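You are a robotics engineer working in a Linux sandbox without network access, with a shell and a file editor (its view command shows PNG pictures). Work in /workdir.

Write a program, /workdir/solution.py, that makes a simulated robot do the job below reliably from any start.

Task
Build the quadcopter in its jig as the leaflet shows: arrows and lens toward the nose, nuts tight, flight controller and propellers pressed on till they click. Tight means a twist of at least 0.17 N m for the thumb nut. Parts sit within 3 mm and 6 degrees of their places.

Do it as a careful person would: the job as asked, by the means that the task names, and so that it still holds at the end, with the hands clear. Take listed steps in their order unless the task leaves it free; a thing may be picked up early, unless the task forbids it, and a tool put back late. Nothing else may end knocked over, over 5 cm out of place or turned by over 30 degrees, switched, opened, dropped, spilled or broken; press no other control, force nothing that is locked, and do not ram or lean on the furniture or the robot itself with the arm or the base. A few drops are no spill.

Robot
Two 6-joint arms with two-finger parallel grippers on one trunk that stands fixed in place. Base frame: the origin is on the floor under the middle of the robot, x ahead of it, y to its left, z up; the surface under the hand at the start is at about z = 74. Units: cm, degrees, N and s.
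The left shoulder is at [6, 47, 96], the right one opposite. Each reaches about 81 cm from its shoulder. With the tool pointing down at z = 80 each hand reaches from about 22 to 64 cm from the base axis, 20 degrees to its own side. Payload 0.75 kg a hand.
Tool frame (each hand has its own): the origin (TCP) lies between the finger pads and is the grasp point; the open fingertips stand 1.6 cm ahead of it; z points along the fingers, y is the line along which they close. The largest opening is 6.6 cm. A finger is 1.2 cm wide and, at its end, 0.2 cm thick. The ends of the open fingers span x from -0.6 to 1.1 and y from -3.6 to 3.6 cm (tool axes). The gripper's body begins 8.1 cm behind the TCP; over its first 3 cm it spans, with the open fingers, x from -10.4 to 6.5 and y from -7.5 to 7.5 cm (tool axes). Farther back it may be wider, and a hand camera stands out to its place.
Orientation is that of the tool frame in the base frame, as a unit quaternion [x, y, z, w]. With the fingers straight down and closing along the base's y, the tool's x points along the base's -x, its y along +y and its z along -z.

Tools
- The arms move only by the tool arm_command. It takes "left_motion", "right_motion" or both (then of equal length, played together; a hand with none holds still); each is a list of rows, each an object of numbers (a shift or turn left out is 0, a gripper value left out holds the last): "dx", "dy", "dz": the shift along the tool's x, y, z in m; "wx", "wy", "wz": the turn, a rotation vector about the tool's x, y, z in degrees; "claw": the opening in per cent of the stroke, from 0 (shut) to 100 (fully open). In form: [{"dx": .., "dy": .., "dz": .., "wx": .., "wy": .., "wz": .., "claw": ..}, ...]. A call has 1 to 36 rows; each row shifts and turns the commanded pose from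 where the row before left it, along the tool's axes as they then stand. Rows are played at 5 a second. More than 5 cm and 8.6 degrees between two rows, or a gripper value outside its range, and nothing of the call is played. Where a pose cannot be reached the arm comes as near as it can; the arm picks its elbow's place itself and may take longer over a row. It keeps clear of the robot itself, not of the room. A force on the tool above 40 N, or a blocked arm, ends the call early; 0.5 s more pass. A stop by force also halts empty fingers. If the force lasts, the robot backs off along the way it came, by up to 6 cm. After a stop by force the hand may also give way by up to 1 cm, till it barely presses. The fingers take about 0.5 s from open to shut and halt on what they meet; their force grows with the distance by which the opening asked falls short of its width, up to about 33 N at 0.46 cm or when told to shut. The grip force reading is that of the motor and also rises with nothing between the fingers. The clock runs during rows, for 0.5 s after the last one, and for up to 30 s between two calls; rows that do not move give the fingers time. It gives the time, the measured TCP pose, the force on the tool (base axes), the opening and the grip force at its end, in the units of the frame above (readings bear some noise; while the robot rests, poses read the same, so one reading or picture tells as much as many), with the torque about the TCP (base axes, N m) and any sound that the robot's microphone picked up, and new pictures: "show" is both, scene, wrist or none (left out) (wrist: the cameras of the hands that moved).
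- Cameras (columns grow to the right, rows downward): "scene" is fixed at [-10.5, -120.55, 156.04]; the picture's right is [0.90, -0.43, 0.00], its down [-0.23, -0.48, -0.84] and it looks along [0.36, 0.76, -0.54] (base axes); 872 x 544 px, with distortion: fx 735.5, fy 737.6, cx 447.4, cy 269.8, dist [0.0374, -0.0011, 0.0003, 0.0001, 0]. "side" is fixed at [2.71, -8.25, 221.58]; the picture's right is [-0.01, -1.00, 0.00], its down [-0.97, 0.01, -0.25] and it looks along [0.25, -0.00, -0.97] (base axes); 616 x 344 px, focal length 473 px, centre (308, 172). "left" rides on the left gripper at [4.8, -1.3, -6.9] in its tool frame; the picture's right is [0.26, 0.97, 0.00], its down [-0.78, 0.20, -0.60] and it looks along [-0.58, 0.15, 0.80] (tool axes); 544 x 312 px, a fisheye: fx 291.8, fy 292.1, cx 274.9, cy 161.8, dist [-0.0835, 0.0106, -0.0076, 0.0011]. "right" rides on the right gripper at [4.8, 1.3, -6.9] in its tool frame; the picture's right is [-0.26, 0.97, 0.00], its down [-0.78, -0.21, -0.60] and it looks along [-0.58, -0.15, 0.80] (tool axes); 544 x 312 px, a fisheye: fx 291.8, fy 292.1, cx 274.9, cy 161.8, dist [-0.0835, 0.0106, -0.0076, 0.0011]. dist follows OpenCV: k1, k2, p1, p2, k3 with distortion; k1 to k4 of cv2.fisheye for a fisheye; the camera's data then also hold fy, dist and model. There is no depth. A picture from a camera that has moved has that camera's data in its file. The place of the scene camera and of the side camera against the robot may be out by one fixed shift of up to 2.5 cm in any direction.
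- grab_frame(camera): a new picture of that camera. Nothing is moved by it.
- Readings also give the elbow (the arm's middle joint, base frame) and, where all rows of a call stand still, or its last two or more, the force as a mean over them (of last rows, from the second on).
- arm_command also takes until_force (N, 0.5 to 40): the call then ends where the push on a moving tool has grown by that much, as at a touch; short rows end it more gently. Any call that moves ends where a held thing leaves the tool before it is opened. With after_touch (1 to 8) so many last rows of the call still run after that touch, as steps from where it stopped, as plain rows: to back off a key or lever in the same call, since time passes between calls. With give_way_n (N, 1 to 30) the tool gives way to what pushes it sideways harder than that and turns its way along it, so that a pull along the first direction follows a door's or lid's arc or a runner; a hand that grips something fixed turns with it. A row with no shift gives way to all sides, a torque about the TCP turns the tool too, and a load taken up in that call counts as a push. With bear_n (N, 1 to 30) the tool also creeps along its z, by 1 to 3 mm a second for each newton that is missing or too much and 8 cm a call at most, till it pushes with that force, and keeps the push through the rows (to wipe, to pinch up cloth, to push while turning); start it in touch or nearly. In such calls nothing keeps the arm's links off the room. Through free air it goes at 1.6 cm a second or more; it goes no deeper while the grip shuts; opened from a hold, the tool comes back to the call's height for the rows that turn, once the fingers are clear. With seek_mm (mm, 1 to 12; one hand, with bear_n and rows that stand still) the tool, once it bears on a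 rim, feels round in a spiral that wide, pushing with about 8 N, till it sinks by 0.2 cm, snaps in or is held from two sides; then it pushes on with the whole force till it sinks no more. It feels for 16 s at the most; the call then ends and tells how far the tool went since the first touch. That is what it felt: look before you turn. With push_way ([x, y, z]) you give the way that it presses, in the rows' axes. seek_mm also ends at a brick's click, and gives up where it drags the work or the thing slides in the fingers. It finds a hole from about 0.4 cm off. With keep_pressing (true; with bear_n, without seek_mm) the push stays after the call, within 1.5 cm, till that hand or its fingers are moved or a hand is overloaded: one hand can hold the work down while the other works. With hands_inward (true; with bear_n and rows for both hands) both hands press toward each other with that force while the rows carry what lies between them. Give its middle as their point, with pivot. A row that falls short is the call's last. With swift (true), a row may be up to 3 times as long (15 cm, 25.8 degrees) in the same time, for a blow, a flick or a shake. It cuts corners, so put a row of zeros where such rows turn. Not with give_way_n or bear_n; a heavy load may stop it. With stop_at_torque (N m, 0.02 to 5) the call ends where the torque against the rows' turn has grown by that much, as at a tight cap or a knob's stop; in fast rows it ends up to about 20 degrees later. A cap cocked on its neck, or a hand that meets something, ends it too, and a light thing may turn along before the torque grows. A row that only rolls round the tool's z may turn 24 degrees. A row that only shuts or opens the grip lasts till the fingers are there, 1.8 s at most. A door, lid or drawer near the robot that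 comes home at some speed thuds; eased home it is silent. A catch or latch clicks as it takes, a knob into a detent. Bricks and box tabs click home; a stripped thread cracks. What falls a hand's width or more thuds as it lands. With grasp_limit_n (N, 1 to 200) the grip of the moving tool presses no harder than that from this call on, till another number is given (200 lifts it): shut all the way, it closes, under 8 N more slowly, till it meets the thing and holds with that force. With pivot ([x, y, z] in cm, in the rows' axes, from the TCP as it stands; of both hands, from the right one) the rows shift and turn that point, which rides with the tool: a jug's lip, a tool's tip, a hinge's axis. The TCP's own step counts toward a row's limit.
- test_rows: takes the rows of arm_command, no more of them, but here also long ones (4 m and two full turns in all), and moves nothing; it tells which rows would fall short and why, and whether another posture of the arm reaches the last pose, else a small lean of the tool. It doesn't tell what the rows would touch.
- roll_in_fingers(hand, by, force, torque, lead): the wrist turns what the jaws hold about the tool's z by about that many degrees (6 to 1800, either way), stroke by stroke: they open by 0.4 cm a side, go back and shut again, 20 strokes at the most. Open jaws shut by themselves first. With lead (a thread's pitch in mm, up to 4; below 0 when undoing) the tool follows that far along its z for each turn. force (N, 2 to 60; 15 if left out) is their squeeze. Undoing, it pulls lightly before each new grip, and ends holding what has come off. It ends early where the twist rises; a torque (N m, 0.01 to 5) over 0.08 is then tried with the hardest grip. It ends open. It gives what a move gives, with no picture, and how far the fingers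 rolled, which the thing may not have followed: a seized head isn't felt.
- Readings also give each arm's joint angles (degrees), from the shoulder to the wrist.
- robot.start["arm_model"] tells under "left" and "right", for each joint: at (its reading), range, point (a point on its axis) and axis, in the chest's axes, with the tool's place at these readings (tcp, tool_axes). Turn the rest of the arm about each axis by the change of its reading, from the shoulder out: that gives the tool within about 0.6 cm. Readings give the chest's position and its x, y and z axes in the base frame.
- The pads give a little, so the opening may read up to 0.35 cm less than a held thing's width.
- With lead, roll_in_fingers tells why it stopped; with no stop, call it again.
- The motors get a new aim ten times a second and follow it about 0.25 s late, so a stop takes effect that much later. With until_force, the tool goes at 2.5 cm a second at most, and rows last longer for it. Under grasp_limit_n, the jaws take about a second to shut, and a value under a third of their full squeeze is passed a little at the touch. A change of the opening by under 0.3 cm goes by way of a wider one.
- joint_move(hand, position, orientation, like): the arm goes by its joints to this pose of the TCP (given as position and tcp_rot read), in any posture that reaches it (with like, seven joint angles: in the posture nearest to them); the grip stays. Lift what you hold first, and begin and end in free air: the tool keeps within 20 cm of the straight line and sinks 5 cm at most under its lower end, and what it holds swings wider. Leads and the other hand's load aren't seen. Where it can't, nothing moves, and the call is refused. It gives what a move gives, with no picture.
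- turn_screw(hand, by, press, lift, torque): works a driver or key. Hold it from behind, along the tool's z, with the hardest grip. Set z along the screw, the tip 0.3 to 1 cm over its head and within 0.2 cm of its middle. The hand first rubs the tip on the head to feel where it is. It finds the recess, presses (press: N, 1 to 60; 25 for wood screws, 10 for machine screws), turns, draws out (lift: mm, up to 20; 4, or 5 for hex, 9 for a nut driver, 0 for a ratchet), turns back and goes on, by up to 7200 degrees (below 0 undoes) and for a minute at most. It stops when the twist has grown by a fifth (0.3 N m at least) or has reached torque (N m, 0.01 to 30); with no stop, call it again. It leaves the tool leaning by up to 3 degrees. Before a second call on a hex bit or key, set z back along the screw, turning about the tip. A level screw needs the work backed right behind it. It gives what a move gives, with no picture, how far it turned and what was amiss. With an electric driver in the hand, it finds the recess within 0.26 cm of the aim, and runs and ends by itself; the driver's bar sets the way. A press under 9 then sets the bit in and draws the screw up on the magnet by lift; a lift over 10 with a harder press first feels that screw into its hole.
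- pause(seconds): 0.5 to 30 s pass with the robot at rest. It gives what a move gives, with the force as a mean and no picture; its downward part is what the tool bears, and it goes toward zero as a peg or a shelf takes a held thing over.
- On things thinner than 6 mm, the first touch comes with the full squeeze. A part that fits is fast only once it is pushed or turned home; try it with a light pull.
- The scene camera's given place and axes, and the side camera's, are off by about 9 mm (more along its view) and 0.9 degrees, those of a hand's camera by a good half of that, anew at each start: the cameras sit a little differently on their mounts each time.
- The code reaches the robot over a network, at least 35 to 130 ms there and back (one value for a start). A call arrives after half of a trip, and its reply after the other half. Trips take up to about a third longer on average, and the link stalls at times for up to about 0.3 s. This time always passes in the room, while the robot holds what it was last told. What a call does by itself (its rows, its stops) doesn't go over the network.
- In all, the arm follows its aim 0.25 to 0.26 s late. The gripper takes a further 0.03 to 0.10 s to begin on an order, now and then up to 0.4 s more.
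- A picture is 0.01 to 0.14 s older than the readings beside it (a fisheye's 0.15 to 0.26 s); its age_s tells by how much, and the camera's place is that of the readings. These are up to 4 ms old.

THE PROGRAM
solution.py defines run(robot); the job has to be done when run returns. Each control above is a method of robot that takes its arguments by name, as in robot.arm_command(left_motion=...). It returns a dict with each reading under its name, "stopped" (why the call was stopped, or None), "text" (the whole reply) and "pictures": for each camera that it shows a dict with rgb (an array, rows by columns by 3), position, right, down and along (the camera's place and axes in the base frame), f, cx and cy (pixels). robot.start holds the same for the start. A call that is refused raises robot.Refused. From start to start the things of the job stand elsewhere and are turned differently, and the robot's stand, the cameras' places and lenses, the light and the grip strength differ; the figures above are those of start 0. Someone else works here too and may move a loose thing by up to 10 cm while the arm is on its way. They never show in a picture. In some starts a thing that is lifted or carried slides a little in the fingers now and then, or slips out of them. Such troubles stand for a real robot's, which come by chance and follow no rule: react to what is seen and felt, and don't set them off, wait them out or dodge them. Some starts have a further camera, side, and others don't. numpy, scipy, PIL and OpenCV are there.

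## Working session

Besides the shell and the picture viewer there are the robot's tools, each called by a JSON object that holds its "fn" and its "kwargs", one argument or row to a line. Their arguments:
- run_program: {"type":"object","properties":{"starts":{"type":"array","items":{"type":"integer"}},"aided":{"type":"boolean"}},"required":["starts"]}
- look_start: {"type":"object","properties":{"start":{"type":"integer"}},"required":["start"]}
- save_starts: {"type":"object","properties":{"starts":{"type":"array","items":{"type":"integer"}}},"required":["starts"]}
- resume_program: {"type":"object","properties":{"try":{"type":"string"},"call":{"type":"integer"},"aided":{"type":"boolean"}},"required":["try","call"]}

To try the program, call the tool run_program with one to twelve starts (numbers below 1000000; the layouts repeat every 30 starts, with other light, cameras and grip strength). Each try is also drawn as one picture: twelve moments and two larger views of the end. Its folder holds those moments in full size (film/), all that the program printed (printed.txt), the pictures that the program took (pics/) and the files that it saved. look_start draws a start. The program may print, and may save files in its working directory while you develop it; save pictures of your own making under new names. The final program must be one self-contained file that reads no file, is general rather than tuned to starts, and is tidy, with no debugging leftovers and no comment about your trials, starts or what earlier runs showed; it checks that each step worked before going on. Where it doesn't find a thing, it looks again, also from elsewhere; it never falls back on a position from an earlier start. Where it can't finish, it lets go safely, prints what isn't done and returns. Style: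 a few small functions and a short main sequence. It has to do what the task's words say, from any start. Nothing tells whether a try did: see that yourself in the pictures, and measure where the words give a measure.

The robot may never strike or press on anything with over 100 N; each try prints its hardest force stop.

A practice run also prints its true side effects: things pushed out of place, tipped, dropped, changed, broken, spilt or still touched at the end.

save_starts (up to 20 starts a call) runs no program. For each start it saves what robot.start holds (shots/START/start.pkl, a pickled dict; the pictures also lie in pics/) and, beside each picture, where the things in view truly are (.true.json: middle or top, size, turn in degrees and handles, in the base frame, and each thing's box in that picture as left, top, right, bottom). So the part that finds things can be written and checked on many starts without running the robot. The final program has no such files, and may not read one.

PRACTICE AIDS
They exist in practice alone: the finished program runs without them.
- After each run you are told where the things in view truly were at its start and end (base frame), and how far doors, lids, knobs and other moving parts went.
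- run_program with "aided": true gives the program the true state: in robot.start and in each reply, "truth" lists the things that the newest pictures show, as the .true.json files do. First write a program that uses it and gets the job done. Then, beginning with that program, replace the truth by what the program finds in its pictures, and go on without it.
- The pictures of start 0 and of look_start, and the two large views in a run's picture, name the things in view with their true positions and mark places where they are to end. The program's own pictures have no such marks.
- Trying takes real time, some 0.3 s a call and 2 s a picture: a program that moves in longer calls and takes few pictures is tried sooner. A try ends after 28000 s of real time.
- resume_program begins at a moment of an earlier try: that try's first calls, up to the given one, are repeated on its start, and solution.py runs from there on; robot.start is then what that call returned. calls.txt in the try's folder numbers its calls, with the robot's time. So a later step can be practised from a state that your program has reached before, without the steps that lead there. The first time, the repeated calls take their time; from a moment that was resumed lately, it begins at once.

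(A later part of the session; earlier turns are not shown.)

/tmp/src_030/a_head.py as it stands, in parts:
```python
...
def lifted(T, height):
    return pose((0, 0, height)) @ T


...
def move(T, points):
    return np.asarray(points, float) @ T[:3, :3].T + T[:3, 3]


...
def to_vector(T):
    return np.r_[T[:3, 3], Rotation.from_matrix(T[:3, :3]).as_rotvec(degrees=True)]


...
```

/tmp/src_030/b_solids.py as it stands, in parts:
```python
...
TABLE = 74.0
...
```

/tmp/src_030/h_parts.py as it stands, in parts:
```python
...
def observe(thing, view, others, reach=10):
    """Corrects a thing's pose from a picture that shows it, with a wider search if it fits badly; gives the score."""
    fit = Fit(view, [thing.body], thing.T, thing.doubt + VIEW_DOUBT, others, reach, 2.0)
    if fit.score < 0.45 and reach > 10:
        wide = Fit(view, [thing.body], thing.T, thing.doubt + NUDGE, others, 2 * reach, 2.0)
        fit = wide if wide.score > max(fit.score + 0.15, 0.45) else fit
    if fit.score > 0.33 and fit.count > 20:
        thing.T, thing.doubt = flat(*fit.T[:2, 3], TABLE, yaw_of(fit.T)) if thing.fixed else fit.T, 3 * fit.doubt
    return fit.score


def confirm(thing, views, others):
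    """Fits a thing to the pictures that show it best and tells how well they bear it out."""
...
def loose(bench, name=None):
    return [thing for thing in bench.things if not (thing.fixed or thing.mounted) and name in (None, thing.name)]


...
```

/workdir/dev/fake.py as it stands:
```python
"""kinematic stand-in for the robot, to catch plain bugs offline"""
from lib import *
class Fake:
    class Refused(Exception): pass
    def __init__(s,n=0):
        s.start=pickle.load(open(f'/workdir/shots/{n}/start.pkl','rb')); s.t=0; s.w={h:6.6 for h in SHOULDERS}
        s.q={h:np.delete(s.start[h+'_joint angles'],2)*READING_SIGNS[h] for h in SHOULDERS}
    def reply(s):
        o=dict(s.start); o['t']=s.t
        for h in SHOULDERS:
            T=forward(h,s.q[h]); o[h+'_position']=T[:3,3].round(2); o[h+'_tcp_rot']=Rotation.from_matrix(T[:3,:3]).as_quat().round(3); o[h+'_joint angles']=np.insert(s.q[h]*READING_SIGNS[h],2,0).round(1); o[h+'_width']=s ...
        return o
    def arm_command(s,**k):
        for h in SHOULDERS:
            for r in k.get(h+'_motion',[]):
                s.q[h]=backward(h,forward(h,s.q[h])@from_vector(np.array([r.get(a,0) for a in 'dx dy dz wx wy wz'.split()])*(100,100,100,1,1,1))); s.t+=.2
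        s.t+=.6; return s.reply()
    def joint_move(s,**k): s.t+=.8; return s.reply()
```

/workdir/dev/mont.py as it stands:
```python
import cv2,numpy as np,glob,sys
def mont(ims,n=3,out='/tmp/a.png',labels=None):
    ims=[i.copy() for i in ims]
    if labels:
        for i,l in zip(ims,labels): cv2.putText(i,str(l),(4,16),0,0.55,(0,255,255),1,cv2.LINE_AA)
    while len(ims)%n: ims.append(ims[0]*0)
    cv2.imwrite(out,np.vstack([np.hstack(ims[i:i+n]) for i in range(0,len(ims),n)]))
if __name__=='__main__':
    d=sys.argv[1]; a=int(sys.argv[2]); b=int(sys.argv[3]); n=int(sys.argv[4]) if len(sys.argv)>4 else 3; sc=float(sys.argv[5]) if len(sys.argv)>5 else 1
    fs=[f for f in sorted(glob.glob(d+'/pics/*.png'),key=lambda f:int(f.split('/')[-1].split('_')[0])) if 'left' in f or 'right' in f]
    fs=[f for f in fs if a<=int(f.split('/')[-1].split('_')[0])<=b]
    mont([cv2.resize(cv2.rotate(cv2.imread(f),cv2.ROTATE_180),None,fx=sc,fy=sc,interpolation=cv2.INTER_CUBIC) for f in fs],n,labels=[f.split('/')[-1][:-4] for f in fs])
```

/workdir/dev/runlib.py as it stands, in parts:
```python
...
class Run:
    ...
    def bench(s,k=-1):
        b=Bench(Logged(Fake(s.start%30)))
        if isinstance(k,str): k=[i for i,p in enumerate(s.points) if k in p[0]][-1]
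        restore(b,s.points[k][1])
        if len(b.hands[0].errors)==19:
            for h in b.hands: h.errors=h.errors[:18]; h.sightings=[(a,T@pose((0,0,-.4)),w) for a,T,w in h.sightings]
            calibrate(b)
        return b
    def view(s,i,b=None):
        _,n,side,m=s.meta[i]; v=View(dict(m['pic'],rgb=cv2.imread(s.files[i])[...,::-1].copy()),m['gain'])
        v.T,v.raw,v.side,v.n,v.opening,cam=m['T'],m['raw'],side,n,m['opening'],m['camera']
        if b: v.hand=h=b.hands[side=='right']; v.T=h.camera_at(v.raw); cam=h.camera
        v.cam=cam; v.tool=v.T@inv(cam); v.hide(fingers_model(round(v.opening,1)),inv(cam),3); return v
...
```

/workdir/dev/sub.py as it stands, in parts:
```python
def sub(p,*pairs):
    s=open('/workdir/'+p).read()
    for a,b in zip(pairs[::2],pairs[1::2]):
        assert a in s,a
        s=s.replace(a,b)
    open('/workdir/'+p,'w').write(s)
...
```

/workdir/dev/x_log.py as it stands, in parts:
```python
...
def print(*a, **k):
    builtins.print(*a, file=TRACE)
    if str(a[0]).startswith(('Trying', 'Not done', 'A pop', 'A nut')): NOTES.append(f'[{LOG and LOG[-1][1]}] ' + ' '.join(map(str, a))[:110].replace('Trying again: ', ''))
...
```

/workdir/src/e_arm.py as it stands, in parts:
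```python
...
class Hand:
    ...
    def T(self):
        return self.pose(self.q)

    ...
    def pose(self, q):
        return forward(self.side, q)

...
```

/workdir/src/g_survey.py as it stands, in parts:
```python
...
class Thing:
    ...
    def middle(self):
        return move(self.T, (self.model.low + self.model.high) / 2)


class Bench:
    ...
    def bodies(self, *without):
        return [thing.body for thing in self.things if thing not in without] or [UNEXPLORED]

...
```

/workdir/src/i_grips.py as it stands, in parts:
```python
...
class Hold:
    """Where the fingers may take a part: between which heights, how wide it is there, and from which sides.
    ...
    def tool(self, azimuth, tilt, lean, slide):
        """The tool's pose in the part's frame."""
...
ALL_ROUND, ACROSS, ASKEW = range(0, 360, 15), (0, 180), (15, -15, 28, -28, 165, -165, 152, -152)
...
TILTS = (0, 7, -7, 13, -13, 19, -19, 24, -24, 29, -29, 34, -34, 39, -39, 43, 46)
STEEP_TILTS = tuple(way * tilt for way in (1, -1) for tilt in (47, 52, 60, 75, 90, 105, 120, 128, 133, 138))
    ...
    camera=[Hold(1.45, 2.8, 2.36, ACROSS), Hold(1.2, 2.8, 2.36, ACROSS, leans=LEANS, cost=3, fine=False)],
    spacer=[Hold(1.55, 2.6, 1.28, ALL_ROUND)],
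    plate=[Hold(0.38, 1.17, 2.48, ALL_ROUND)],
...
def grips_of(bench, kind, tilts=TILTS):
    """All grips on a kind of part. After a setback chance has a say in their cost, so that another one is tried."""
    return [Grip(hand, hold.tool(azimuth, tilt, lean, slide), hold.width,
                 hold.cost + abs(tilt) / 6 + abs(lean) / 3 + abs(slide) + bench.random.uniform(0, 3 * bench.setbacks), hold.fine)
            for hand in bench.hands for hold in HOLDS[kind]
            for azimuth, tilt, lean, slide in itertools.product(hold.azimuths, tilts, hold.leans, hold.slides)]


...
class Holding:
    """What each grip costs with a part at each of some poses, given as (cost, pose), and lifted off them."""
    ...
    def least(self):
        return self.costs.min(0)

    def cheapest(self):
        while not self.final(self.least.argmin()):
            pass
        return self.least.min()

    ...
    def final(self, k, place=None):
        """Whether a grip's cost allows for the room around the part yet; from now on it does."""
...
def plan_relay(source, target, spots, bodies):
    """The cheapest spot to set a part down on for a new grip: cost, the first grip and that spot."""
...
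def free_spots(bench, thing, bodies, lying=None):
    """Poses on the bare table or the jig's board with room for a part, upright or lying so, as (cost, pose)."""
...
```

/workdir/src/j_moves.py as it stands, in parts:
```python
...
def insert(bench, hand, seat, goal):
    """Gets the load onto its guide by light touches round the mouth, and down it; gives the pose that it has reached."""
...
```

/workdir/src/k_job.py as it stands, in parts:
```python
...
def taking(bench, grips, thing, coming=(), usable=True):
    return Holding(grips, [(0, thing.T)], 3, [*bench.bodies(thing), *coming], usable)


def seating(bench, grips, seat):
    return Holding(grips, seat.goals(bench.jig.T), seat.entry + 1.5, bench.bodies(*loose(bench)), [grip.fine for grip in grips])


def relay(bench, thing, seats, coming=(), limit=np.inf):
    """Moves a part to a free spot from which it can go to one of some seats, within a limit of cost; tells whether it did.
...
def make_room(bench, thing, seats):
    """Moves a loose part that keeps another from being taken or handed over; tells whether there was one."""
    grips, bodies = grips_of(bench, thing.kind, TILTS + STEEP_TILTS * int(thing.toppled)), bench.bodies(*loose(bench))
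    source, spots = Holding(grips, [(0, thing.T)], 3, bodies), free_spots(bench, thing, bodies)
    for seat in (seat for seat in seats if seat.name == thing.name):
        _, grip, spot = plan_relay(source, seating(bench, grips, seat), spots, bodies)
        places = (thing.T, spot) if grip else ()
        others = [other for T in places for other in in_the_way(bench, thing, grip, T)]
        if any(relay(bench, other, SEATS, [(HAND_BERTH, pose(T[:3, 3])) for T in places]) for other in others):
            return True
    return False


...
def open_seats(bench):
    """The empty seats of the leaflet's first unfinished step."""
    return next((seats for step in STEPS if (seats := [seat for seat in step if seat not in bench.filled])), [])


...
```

View /workdir/runs/032_start123/film.png

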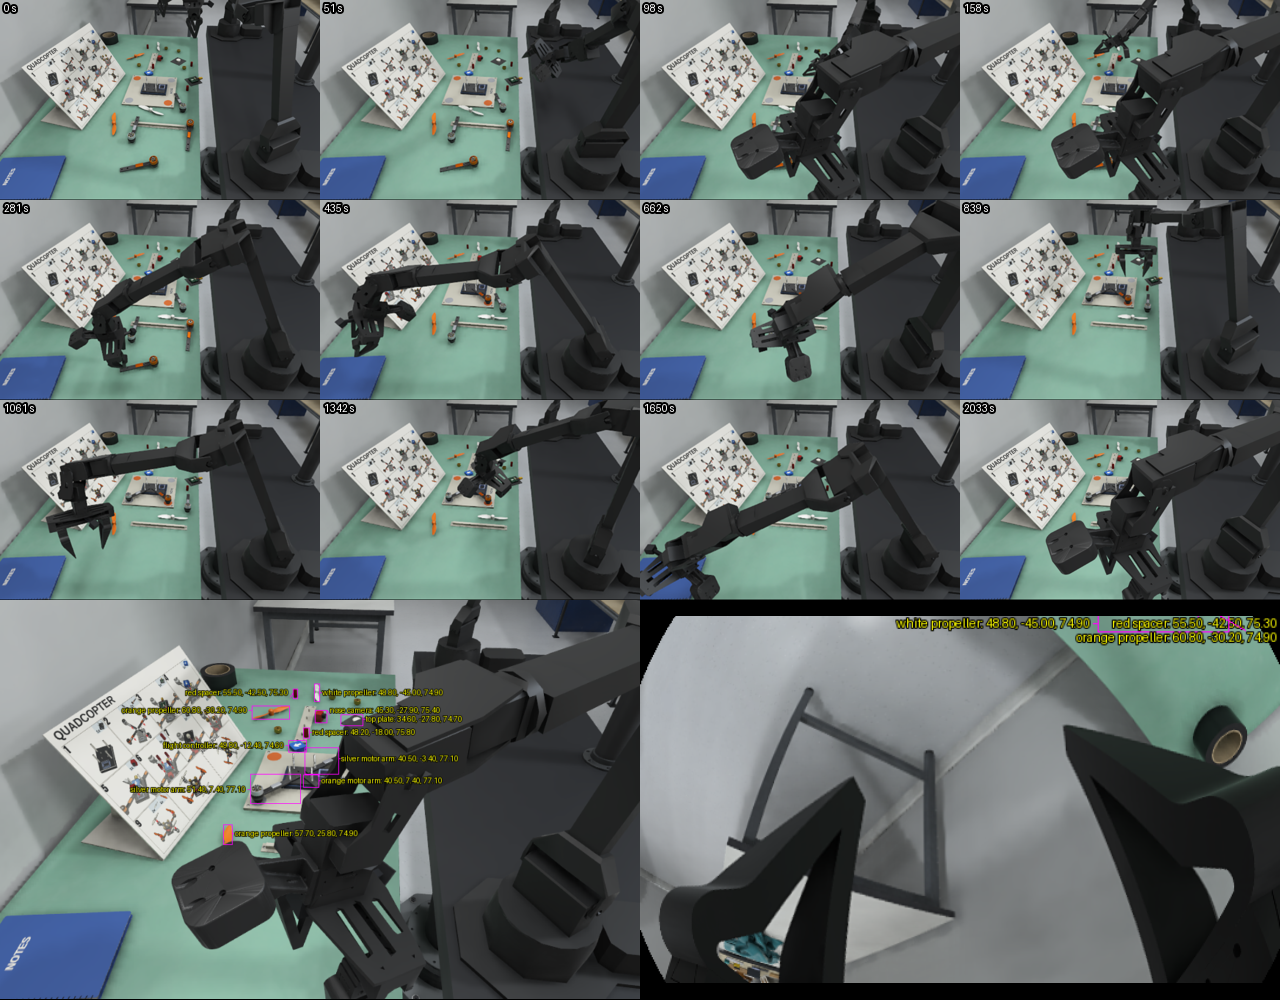

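```bash
cd /workdir; grep -n -v -E "^    (lower|see|miss|jig|load|carrier|opening)|mouth lies|attempt" runs/032_start128/trace.txt | cut -c1-230 | sed -n 1,140p
```

```text
1:   found [('leaflet', 0.8, [72.7, 19.9, 87.2], 0), ('rack', 0.68, [49.1, -20.8, 74.2], 0), ('rail', 0.67, [39.4, 29.7, 74.6], 0)] missing []
2:   found [('top plate', 0.7, [36.8, -41.5, 74.6], 0), ('camera', 0.61, [39.9, -29.5, 75.3], 1), ('power board', 0.6, [35.3, -10.6, 74.7], 1), ('flight controller', 0.6, [26.6, 13.3, 74.6], 1), ('white propeller', 0.6, [53.3, -22
3:[138] t=218 ready 0
4:  relay orange propeller [50.2 21.8] 6.2 left 1 [28. -4. 74.  0.  0. 90.]
16:[161] t=271 ready 0
17:  mount silver arm [34.3 49.6] 0.0 left 0 [ 2.6  2.6  2.1  0.   0.  45. ]
24:    HEARD thud
25:Trying again: a silver arm slipped out
26:[175] t=294 MISHAP a silver arm slipped out
27:   found [('silver arm', 0.57, [33.2, 47.1, 75.8], 7)] missing []
28:[187] t=307 ready 0
29:  mount silver arm [34.7 50.7] 0.0 left 0 [ 2.6  2.6  2.1  0.   0.  45. ]
36:[198] t=324 picked silver arm
55:   check silver arm 0.69 [ 0.01 -0.03 -0.03 -0.13  0.22 -0.27]
56:[221] t=351 ready 1
57:  mount orange arm [55.4 51.2] 0.9 left 0 [ -2.6   2.6   2.1   0.    0.  135. ]
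64:    HEARD thud
65:Trying again: a orange arm slipped out
66:[235] t=369 MISHAP a orange arm slipped out
67:   found [('orange arm', 0.33, [55.7, 50.2, 75.7], 7)] missing []
68:[247] t=382 ready 1
69:  mount orange arm [54.2 53.8] 2.3 left 0 [ -2.6   2.6   2.1   0.    0.  135. ]
76:[258] t=397 picked orange arm
95:   check orange arm 0.62 [-0.07 -0.05 -0.03  0.07 -0.1   0.43]
96:[281] t=421 ready 2
97:  mount orange arm [41.4 50.2] 1.8 left 7 [  2.6  -2.6   2.1   0.    0.  -45. ]
104:Trying again: a orange arm slipped out
105:[295] t=439 MISHAP a orange arm slipped out
106:   found [('orange arm', 0.29, [39.2, 50.6, 75.6], 7)] missing []
107:[310] t=456 ready 2
108:  mount orange arm [38.5 54.4] 2.2 left 13 [  2.6  -2.6   2.1   0.    0.  -45. ]
115:[321] t=470 picked orange arm
134:   check orange arm 0.65 [ 0.03 -0.04 -0.02  0.17  0.23 -0.26]
135:[344] t=494 ready 3
136:  relay silver arm [26.5 31.9] 2.0 left 7 [46.  24.  74.3  0.  -6.7  0. ]
148:[367] t=524 ready 3
149:  mount silver arm [46. 24.] 0.9 left 0 [  -2.6   -2.6    2.1   -0.    -0.  -135. ]
156:[378] t=536 picked silver arm
177:   check silver arm 0.65 [ 0.03 -0.06 -0.01 -0.1   0.33  0.22]
178:[403] t=563 ready 4
179:  relay power board [ 36.  -11.2] 5.2 left 23 [  56.   26.   74.   -0.   -0. -120.]
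191:[426] t=591 ready 4
192:  mount power board [56.2 26. ] 0.0 left 0 [ 0.   0.   2.6  0.   0.  -0. ]
199:[437] t=603 picked power board
218:   check power board 0.72 [-0.04  0.    0.05 -0.05 -0.55 -0.34]
219:[460] t=629 ready 5
220:  relay flight controller [26.6 13.3] -11.1 left 1 [28.  8. 74.  0.  0.  0.]
232:[483] t=656 ready 5
233:  mount flight controller [28.1  7.9] 0.0 left 0 [ 0.   0.   3.8  0.   0.  -0. ]
240:[494] t=668 picked flight controller
255:    HEARD snap
260:   check flight controller 0.91 [ 0.02  0.    0.03 -0.12 -0.41 -0.3 ]
261:[513] t=688 ready 6
262:  mount camera [ 39.6 -29.2] 6.0 right 34 [-5.2 -0.   2.1  0.   0.  -0. ]
269:  DROP camera [ 44. -10.] 50
270:Trying again: a camera slipped out
271:[531] t=720 MISHAP a camera slipped out
272:   found [('camera', 0.37, [45.1, -9.1, 75.6], 88)] missing []
273:[552] t=745 ready 6
274:  relay camera [43.8 -9.6] 24.1 right 13 [  42.   -10.    75.  -119.1   10.4  123.7]
286:[575] t=784 ready 6
287:  relay camera [42.3 -9.9] 10.5 right 40 [ 30.  10.  74.   0.   0. 105.]
299:[598] t=819 ready 6
300:  mount camera [30.1 10.1] 0.9 left 0 [-5.2 -0.   2.1  0.   0.  -0. ]
307:[611] t=839 picked camera
323:   check camera 0.74 [ 0.01 -0.   -0.07  0.05 -0.49  0.11]
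324:[631] t=862 ready 7
325:  mount spacer [ 31.8 -23.3] 3.2 right 19 [  -2.6   -2.6    2.8   -0.    -0.  -150. ]
332:  DROP spacer [ 44. -10.] 42
333:Trying again: a spacer slipped out
334:[649] t=891 MISHAP a spacer slipped out
335:   found [('spacer', 0.41, [41.4, -8.8, 74.3], 88)] missing []
336:[667] t=912 ready 7
337:  mount spacer [ 32.5 -19.3] 3.3 right 19 [ -2.6  -2.6   2.8   0.    0.  -75. ]
344:[678] t=925 picked spacer
361:   check spacer 0.67 [-0.   -0.06  0.06  0.14  0.08  0.01]
362:[700] t=953 ready 8
363:  mount spacer [ 64.5 -17.5] 4.8 right 29 [ 2.6 -2.6  2.8  0.   0.  75. ]
370:[711] t=966 picked spacer
387:   check spacer 0.84 [-0.06  0.03  0.07  0.02 -0.35 -0.07]
388:[733] t=995 ready 9
389:  mount spacer [63.9 -7.7] 6.5 right 39 [ 2.6  2.6  2.8  0.   0.  45. ]
398:[748] t=1012 picked spacer
415:   check spacer 0.62 [ 0.02  0.01 -0.02 -0.41 -0.12  0.12]
416:[769] t=1033 ready 10
417:Trying again: no way was found to bring a spacer to its place
418:[769] t=1033 MISHAP no way was found to bring a spacer to its place
419:[772] t=1038 ready 10
420:Trying again: no way was found to bring a spacer to its place
421:[772] t=1038 MISHAP no way was found to bring a spacer to its place
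422:[772] t=1038 ready 10
423:Trying again: no way was found to bring a spacer to its place
424:[772] t=1038 MISHAP no way was found to bring a spacer to its place
425:[772] t=1038 ready 10
426:Trying again: no way was found to bring a spacer to its place
427:[772] t=1038 MISHAP no way was found to bring a spacer to its place
428:   found [('top plate', 0.7, [36.8, -41.5, 74.7], 0), ('white propeller', 0.61, [53.4, -22.4, 74.8], 1), ('orange propeller', 0.61, [71.3, -26.0, 74.8], 0), ('nut', 0.6, [30.6, -33.3, 74.8], 0), ('spacer', 0.6, [41.4, -8.7, 74
429:[876] t=1184 ready 10
430:Trying again: no way was found to bring a spacer to its place
431:[876] t=1184 MISHAP no way was found to bring a spacer to its place
432:[876] t=1184 ready 10
433:Trying again: no way was found to bring a spacer to its place
434:[876] t=1184 MISHAP no way was found to bring a spacer to its place
435:[876] t=1184 ready 10
436:Trying again: no way was found to bring a spacer to its place
437:[876] t=1184 MISHAP no way was found to bring a spacer to its place
438:[876] t=1184 ready 10
439:Trying again: no way was found to bring a spacer to its place
440:[876] t=1184 MISHAP no way was found to bring a spacer to its place
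441:   found [('top plate', 0.77, [36.8, -41.6, 74.5], 0), ('white propeller', 0.64, [53.3, -22.4, 74.8], 1), ('orange propeller', 0.56, [28.2, -4.0, 75.1], 0), ('orange propeller', 0.55, [71.2, -26.0, 74.8], 1), ('spacer', 0.55, 
442:[977] t=1342 ready 10
443:  relay spacer [42.6 -9.2] 35.9 right 1 [ 44.    0.   75.5  72.4  68.2 -71.4]
455:[1000] t=1398 ready 10
456:  relay spacer [44.2  0.1] 41.6 right 1 [ 38.   -8.   74.7  73.   68.4 -71.1]
469:[1025] t=1452 ready 10
470:  relay top plate [ 36.8 -41.6] 4.5 right 7 [ 28.   8.  74.  -0.  -0. -90.]
482:[1048] t=1495 ready 10
483:  relay top plate [28.2  8.1] 1.7 left 0 [58. 26. 74.  0.  0.  0.]
495:[1073] t=1544 ready 10
496:  relay top plate [58.  26.1] 3.4 left 0 [58. 26. 74.  0.  0.  0.]
508:[1096] t=1580 ready 10
509:  relay top plate [58.3 25.9] 2.5 left 1 [58. 26. 74.  0.  0.  0.]
521:[1119] t=1614 ready 10
522:  relay top plate [58.2 26. ] 1.5 left 0 [58. 26. 74.  0.  0.  0.]
534:[1142] t=1650 ready 10
535:  relay top plate [58.2 25.9] 4.3 left 6 [58. 26. 74.  0.  0. 75.]
547:[1166] t=1694 ready 10
548:  relay top plate [58.2 26. ] 2.5 left 0 [58. 26. 74.  0.  0.  0.]
560:[1189] t=1731 ready 10
561:  relay top plate [58.2 25.9] 3.4 left 1 [58. 26. 74.  0.  0.  0.]
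573:[1212] t=1767 ready 10
574:  relay top plate [58.1 25.9] 4.8 left 13 [58. 26. 74.  0.  0. 75.]
586:[1236] t=1810 ready 10
587:  relay top plate [58.1 26. ] 3.6 left 6 [58. 26. 74.  0.  0. 75.]
599:[1259] t=1846 ready 10
600:  relay top plate [58.2 25.9] 2.4 left 0 [58. 26. 74.  0.  0.  0.]
613:[1284] t=1884 ready 10
614:  relay top plate [58.  25.9] 2.5 left 0 [58. 26. 74.  0.  0.  0.]
626:[1307] t=1919 ready 10
627:  relay top plate [58.5 25.8] 2.3 left 1 [58. 26. 74.  0.  0.  0.]
```

View /workdir/runs/032_start128/film.png

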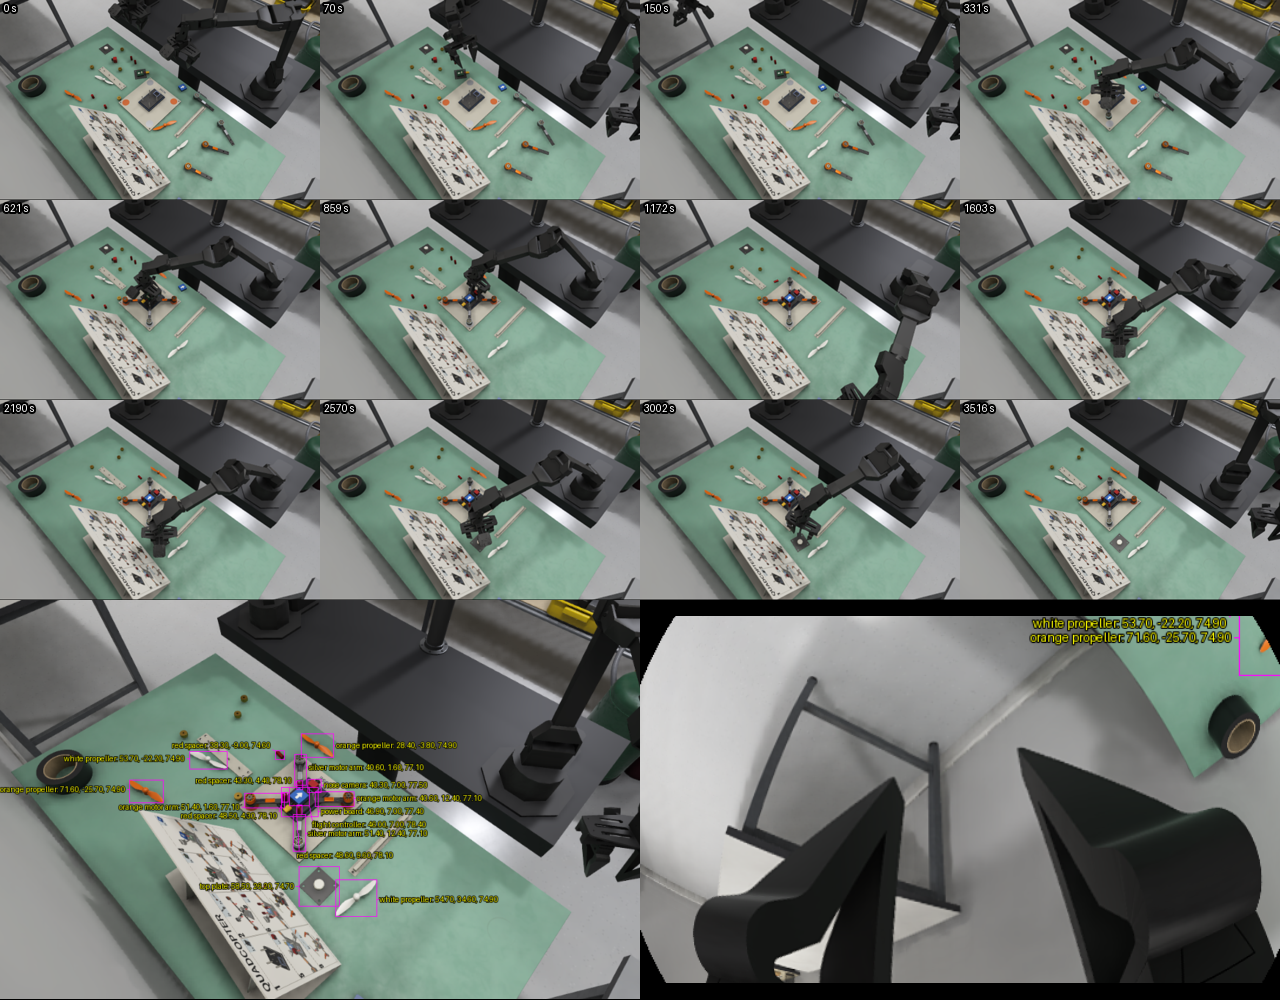

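```bash
cd /workdir; cat dev/runlib.py | head -50; cat dev/t_topple.py; sed -n 443,468p runs/032_start128/trace.txt | cut -c1-200
```

```text
from lib import *
import os,re,json
from fake import Fake
exec(open('/workdir/dev/x_log.py').read().split('_look = ')[0].replace("open('trace.txt', 'w', buffering=1)",'sys.stdout')); _s=open('/workdir/dev/x_log.py').read()
exec('def _name(m): return next((k for k, v in MODELS.items() if v is m), None)\n'+_s[_s.index('def state_of'):])
class Run:
    def __init__(s,d):
        s.d=d if d.startswith('/') else sorted(glob.glob('/workdir/runs/'+d+('' if '_' in d else '_*')))[0]
        s.data=pickle.load(open(s.d+'/log.pkl','rb')); s.log=s.data['log']; s.points=s.data['points']; s.start=int(re.search(r'start(\d+)',s.d).group(1))
        fs=[f for f in glob.glob(s.d+'/pics/*.png') if re.search(r'/\d+_(left|right).png',f) and not os.path.basename(f).startswith('000_')]
        fs.sort(key=lambda f:int(os.path.basename(f).split('_')[0])); s.meta=[e for e in s.log if e[0]=='view']
        s.files=fs[len(fs)-len(s.meta):] if len(s.meta) else []
    def bench(s,k=-1):
        b=Bench(Logged(Fake(s.start%30)))
        if isinstance(k,str): k=[i for i,p in enumerate(s.points) if k in p[0]][-1]
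        restore(b,s.points[k][1])
        if len(b.hands[0].errors)==19:
            for h in b.hands: h.errors=h.errors[:18]; h.sightings=[(a,T@pose((0,0,-.4)),w) for a,T,w in h.sightings]
            calibrate(b)
        return b
    def view(s,i,b=None):
        _,n,side,m=s.meta[i]; v=View(dict(m['pic'],rgb=cv2.imread(s.files[i])[...,::-1].copy()),m['gain'])
        v.T,v.raw,v.side,v.n,v.opening,cam=m['T'],m['raw'],side,n,m['opening'],m['camera']
        if b: v.hand=h=b.hands[side=='right']; v.T=h.camera_at(v.raw); cam=h.camera
        v.cam=cam; v.tool=v.T@inv(cam); v.hide(fingers_model(round(v.opening,1)),inv(cam),3); return v
    def views(s,b=None): return [s.view(i,b) for i in range(len(s.meta))]
    def at(s,n): return int(np.argmin([abs(e[1]-n) for e in s.meta]))
    def calls(s): return [e for e in s.log if e[0]=='call']
def image(v,sc=1): return draw(v,[],sc)
NAMES={'orange motor arm':'orange arm','silver motor arm':'silver arm','nose camera':'camera','red spacer':'spacer'}
def true_things(s):
    out={}
    for f in glob.glob(f'/workdir/shots/{s%30}/pics/*.true.json'):
        for t in json.load(open(f))['things']: out[tuple(t['centre'])]=(NAMES.get(t['name'],t['name']),np.array(t['centre']),t['yaw'])
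    return list(out.values())
import sys; sys.path.insert(0,'/workdir/dev')
import t_plan; from t_plan import *
lib.print=lambda *a: log.append(f'({a[3]:.0f},t{a[5]})')
rng=np.random.default_rng(1)
for name in sys.argv[1:]:
  kind=name.split()[-1]
  for R in KINDS[kind].falls:
    for k in range(4):
        b=layout(8); t=loose(b,name)[0]; log.clear(); t0=time.time()
        sp=free_spots(b,t,b.bodies(t)); p=sp[rng.integers(len(sp))][1]
        t.T=flat(*p[:3,3],0)@flat(0,0,-p[2,3]+TABLE+(BOARD if p[2,3]>74.7 else 0),yaw_of(p) if kind=='arm' else rng.uniform(0,360))@resting(t.model,R); s=t.T[:3,3].round(0)
        for n in range(3):
            ok=relay(b,t,SEATS)
            if not ok or not t.toppled: break
        print(name,round(tilt_of(pose(R=R))),s,ok,*log,round(time.time()-t0),flush=True)
  relay spacer [42.6 -9.2] 35.9 right 1 [ 44.    0.   75.5  72.4  68.2 -71.4]
    see spacer 0.68 [ 0.06 -0.02 -0.14 -0.26  0.16  0.  ]
    see spacer 0.65 [-0.01  0.02 -0.05 -0.17  1.18 -0.  ]
    miss [-0.9 -0.5  0.6]
    see spacer 0.54 [-0.08 -0.03  0.02 -0.2  -0.11 -0.01]
    opening 1.13 held [-0.02 -0.11 -0.05 -0.16  0.09 -0.13]
    load [0.37, 0.47, 0.56] 0 [ 0.01 -0.01 -0.04 -0.   -0.57  0.1 ]
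    load [0.52, 0.53, 0.55] 0 [ 0. -0.  0. -0.  0.  0.]
    lower 0.20 [ 0.6 -0.1  0. ] [-0.7, 0.6, 2.8]
    lower -0.15 [ 0.3 -0.4  0.5] [0.3, 0.6, 2.9]
    lower -0.40 [1.  0.3 2.9] [-9.7, -10.8, 4.5]
    see spacer 0.61 [ 0.01  0.13 -0.09  0.29  0.37  0.  ]
[1000] t=1398 ready 10
  relay spacer [44.2  0.1] 41.6 right 1 [ 38.   -8.   74.7  73.   68.4 -71.1]
    see spacer 0.77 [ 0.08 -0.08  0.2   0.36  0.03 -0.  ]
    see spacer 0.82 [ 0.07  0.   -0.06 -0.69 -6.27 -0.  ]
    miss [0.8 1.9 5.5]
    miss [ 1.2  0.  -0.2]
    see spacer 0.74 [ 0.11 -0.02  0.04 -0.51 -1.79  0.03]
    opening 1.13 held [ 0.08 -0.15  0.08 -0.62 -2.3  -0.37]
    load [0.54, 0.8] 0 [ 0.04 -0.02 -0.1   0.02 -0.3  -0.13]
    load [0.8, 0.81] 0 [-0. -0. -0.  0.  0.  0.]
    lower 0.20 [ 0.  -0.6 -0.5] [-5.0, -5.1, 1.6]
    lower -0.15 [ 0.4 -0.2  1.1] [-4.6, -5.5, 4.5]
    lower -0.40 [ 0.5 -0.2  3.5] [-4.1, -4.4, 8.6]
    see spacer 0.78 [ 0.19  0.04 -0.01  2.13  0.41 -0.  ]
```

```bash
cd /workdir; cat dev/lib.py | head -30; cat > /tmp/d1.py <<'E'
import sys; sys.path.insert(0,'/workdir/dev')
from runlib import *
import time
r=Run('032_start128')
print([(i,p[0][:20],p[1]['n']) for i,p in enumerate(r.points) if 760<p[1]['n']<1100])
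for k in [i for i,p in enumerate(r.points) if p[1]['n'] in (769,1025)and 'ready' in p[0]]:
    b=r.bench(k); t=loose(b,'spacer')[0]; seats=open_seats(b)
    print(to_vector(t.T).round(2), t.middle.round(2), t.T[:3,2].round(2), [s.T[:2,3] for s in seats], b.jig.T[:2,3])
    grips=grips_of(b,'spacer',TILTS+STEEP_TILTS); bodies=b.bodies(t)
    src=taking(b,grips,t); print('src usable',np.isfinite(src.least).sum(), src.cheapest())
    tg=seating(b,grips,seats[0]); print('target usable',np.isfinite(tg.least).sum(), tg.cheapest(), {g.hand.side for g,c in zip(grips,tg.least) if c<np.inf})
    sp=free_spots(b,t,bodies); print('spots',len(sp), sorted({tuple(T[:2,3].round()) for c,T in sp})[:200:5])
    for k_,g in enumerate(grips):
        if src.least[k_]<np.inf and abs(g.tool[2,2])<0.75:
            while not src.final(k_): pass
    us=np.flatnonzero(src.least<np.inf); mid=Holding([grips[k] for k in us],sp,4,bodies)
    print('mid finite',np.isfinite(mid.costs).sum(), 'steep src', sum(abs(grips[k].tool[2,2])<.75 for k in us))
E
python3 /tmp/d1.py
```

```text
import sys,pickle,glob,time; sys.path.insert(0,'/workdir/dev')
for _f in sorted(glob.glob('/workdir/src/*.py')): exec(compile(open(_f).read(),_f,'exec'))
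from mont import mont
np.set_printoptions(suppress=True,linewidth=200,precision=3)
def finger_mask(rgbs):
    m=np.max([r.max(2) for r in rgbs],0)<95
    m=cv2.morphologyEx(m.astype(np.uint8),cv2.MORPH_CLOSE,np.ones((7,7)))
    return cv2.dilate(m,np.ones((9,9)))>0
def draw(view,outlines,sc=2,crop=None,size=None):
    im=cv2.resize(np.clip(view.rgb,0,255).astype(np.uint8)[...,::-1],None,fx=sc,fy=sc,interpolation=cv2.INTER_CUBIC)
    for o in outlines:
        if not len(o.points): continue
        off,q=o.matches(2)
        for p,d,w in zip(o.pixels,off,q):
            cv2.circle(im,tuple(np.rint(((p+.5)*sc-.5)*16).astype(int).tolist()),14,(0,255,0) if w>.2 and abs(d)<1 else (255,0,255),-1,cv2.LINE_AA,4)
    if crop is not None:
        c=np.clip(np.array(crop[:2]),crop[2],np.array([544,312])-crop[2]); x,y=((c-crop[2])*sc).astype(int); w=int(2*crop[2]*sc); im=im[y:y+w,x:x+w]
    return im[::-1,::-1].copy()
def dimfit(build,p0,views,Ts,fixed=(),iters=5,sig=0.3,spread=(1,1,1,5,5,5),reach=(4,3,2,2,2,2,2,2),others=None):
    p=dict(p0); names=[k for k in p if k not in fixed]; Ts=list(Ts); T0=list(Ts)
    for it in range(iters):
        m=build(p); n=len(names); H=np.zeros((n+6*len(views),)*2); b=np.zeros(len(H)); dE=[]
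        for k in names:
            m2=build({**p,k:p[k]+1e-3}); dE.append((np.concatenate([s2.points[s.edges] for s,s2 in zip(m.solids,m2.solids)])-m.ends))
        rs=[]
        for i,(v,T) in enumerate(zip(views,Ts)):
            o=Outline(v,[(m,T)],others[i] if others else (),2.0)
            if len(o.points)<8: H[n+6*i:n+6*i+6,n+6*i:n+6*i+6]+=np.eye(6); continue
            off,q=o.matches(reach[it]); w=q/(1+(off/(.35*reach[it]))**2)**2*.5
            J=np.zeros((len(off),len(H))); J[:,n+6*i:n+6*i+6]=o.jacobian(T)
[(36, 'ready 10', 769), (37, 'MISHAP no way was fo', 769), (38, 'ready 10', 772), (39, 'MISHAP no way was fo', 772), (40, 'ready 10', 772), (41, 'MISHAP no way was fo', 772), (42, 'ready 10', 772), (43, 'MISHAP no way was fo', 772), (44, 'ready 10', 876), (45, 'MISHAP no way was fo', 876), (46, 'ready 10', 876), (47, 'MISHAP no way was fo', 876), (48, 'ready 10', 876), (49, 'MISHAP no way was fo', 876), (50, 'ready 10', 876), (51, 'MISHAP no way was fo', 876), (52, 'ready 10', 977), (53, 'ready 10', 1000), (54, 'ready 10', 1025), (55, 'ready 10', 1048), (56, 'ready 10', 1073), (57, 'ready 10', 1096)]
[  42.61   -9.21   74.33 -119.93   19.31  115.2 ] [41.38 -8.8  74.28] [-0.95  0.31 -0.04] [array([-2.6,  2.6])] [45.752  6.81 ]
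src usable 0 inf
target usable 840 0.0 {'right', 'left'}
spots 3129 [(np.float64(26.0), np.float64(-24.0)), (np.float64(26.0), np.float64(-14.0)), (np.float64(26.0), np.float64(-4.0)), (np.float64(26.0), np.float64(10.0)), (np.float64(26.0), np.float64(20.0)), (np.float64(26.0), np.float64(30.0)), (np.float64(28.0), np.float64(-26.0)), (np.float64(28.0), np.float64(-16.0)), (np.float64(28.0), np.float64(8.0)), (np.float64(28.0), np.float64(18.0)), (np.float64(28.0), np.float64(34.0)), (np.float64(30.0), np.float64(-24.0)), (np.float64(30.0), np.float64(-14.0)), (np.float64(30.0), np.float64(2.0)), (np.float64(30.0), np.float64(12.0)), (np.float64(30.0), np.float64(22.0)), (np.float64(30.0), np.float64(38.0)), (np.float64(32.0), np.float64(-22.0)), (np.float64(32.0), np.float64(-12.0)), (np.float64(32.0), np.float64(-2.0)), (np.float64(32.0), np.float64(8.0)), (np.float64(32.0), np.float64(18.0)), (np.float64(32.0), np.float64(34.0)), (np.float64(34.0), np.float64(-28.0)), (np.float64(34.0), np.float64(-18.0)), (np.float64(34.0), np.float64(-8.0)), (np.float64(34.0), np.float64(34.0)), (np.float64(36.0), np.float64(-28.0)), (np.float64(36.0), np.float64(-18.0)), (np.float64(36.0), np.float64(-8.0)), (np.float64(36.0), np.float64(10.0)), (np.float64(36.0), np.float64(26.0)), (np.float64(36.0), np.float64(42.0)), (np.float64(38.0), np.float64(-22.0)), (np.float64(38.0), np.float64(-12.0)), (np.float64(38.0), np.float64(24.0)), (np.float64(38.0), np.float64(40.0)), (np.float64(40.0), np.float64(-26.0)), (np.float64(40.0), np.float64(-14.0)), (np.float64(40.0), np.float64(16.0))]
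mid finite 0 steep src 0
[ 38.09  -8.01  74.47  74.88  67.78 -72.46] [37.97 -9.3  74.42] [-0.1  -0.99 -0.03] [array([-2.6,  2.6])] [45.752  6.81 ]
src usable 2 inf
target usable 840 1.0207479238145538 {'right', 'left'}
spots 3155 [(np.float64(26.0), np.float64(-24.0)), (np.float64(26.0), np.float64(-14.0)), (np.float64(26.0), np.float64(-4.0)), (np.float64(26.0), np.float64(10.0)), (np.float64(26.0), np.float64(20.0)), (np.float64(26.0), np.float64(30.0)), (np.float64(28.0), np.float64(-26.0)), (np.float64(28.0), np.float64(-16.0)), (np.float64(28.0), np.float64(8.0)), (np.float64(28.0), np.float64(18.0)), (np.float64(28.0), np.float64(34.0)), (np.float64(30.0), np.float64(-24.0)), (np.float64(30.0), np.float64(-14.0)), (np.float64(30.0), np.float64(2.0)), (np.float64(30.0), np.float64(12.0)), (np.float64(30.0), np.float64(22.0)), (np.float64(30.0), np.float64(38.0)), (np.float64(32.0), np.float64(-22.0)), (np.float64(32.0), np.float64(-12.0)), (np.float64(32.0), np.float64(-2.0)), (np.float64(32.0), np.float64(8.0)), (np.float64(32.0), np.float64(18.0)), (np.float64(32.0), np.float64(34.0)), (np.float64(34.0), np.float64(-28.0)), (np.float64(34.0), np.float64(-18.0)), (np.float64(34.0), np.float64(-8.0)), (np.float64(34.0), np.float64(34.0)), (np.float64(36.0), np.float64(-28.0)), (np.float64(36.0), np.float64(-18.0)), (np.float64(36.0), np.float64(-8.0)), (np.float64(36.0), np.float64(10.0)), (np.float64(36.0), np.float64(26.0)), (np.float64(36.0), np.float64(42.0)), (np.float64(38.0), np.float64(-22.0)), (np.float64(38.0), np.float64(-12.0)), (np.float64(38.0), np.float64(24.0)), (np.float64(38.0), np.float64(40.0)), (np.float64(40.0), np.float64(-26.0)), (np.float64(40.0), np.float64(-14.0)), (np.float64(40.0), np.float64(16.0))]
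mid finite 0 steep src 0
```

```bash
cd /workdir; cat dev/sub.py; python3 - <<'E'
import sys; sys.path.insert(0,'/workdir/dev')
from sub import *
sub('src/h_parts.py','''if thing.fixed else fit.T, 3 * fit.doubt
    return fit.score''','''if thing.fixed else fit.T, 3 * fit.doubt
    if thing.toppled:
        sunk, way = TABLE - move(thing.T, thing.model.ends[:, 0])[:, 2].min(), thing.middle - view.T[:3, 3]
        thing.T = pose(max(sunk, 0) * way / way[2]) @ thing.T
    return fit.score''')
sub('src/i_grips.py','''    spacer=[Hold(1.55, 2.6, 1.28, ALL_ROUND)],''','''    spacer=[Hold(1.55, 2.6, 1.28, ALL_ROUND), Hold(1.55, 2.6, 1.28, ALL_ROUND, slides=(0.2, -0.2), cost=4, fine=False)],''')
sub('src/k_job.py','''        _, grip, spot = plan_relay(source, seating(bench, grips, seat), spots, bodies)
        places = (thing.T, spot) if grip else ()''','''        cost, grip, spot = plan_relay(source, seating(bench, grips, seat), spots, bodies)
        places = (thing.T, spot) if cost < np.inf else ()''')
E
cat > /tmp/d1.py <<'E'
import sys; sys.path.insert(0,'/workdir/dev')
from runlib import *
import lib,time
r=Run('032_start128')
for k in [i for i,p in enumerate(r.points) if p[1]['n'] in (769,1000,1025)and 'ready' in p[0]]:
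    b=r.bench(k); t=loose(b,'spacer')[0]; seats=open_seats(b)
    t.T=lifted(t.T,max(0,TABLE-move(t.T,t.model.ends[:,0])[:,2].min()))
    lib.pick=lambda b,t,g: None
    def sd(b,h,spot): t.T=spot
    lib.set_down=sd
    for n in range(3):
        t0=time.time(); ok=relay(b,t,seats); print(ok,t.toppled,round(time.time()-t0))
        if not t.toppled or not ok: break
E
python3 /tmp/d1.py
```

```text
def sub(p,*pairs):
    s=open('/workdir/'+p).read()
    for a,b in zip(pairs[::2],pairs[1::2]):
        assert a in s,a
        s=s.replace(a,b)
    open('/workdir/'+p,'w').write(s)
def between(p,a,b,new):
    s=open('/workdir/'+p).read(); i=s.index(a); j=s.index(b,i+1) if b else len(s)
    open('/workdir/'+p,'w').write(s[:i]+new+s[j:])
  relay spacer [42.6 -9.2] 14.5 left 40 [  46.   22.   74.   -0.   -0. -120.]
True False 3
  relay spacer [44.2  0.1] 20.2 right 46 [ 28.  10.  74.   0.   0. 120.]
True False 5
  relay spacer [38.1 -8. ] 25.5 right 42 [ 30.  12.  74.   0.   0. 120.]
True False 4
```

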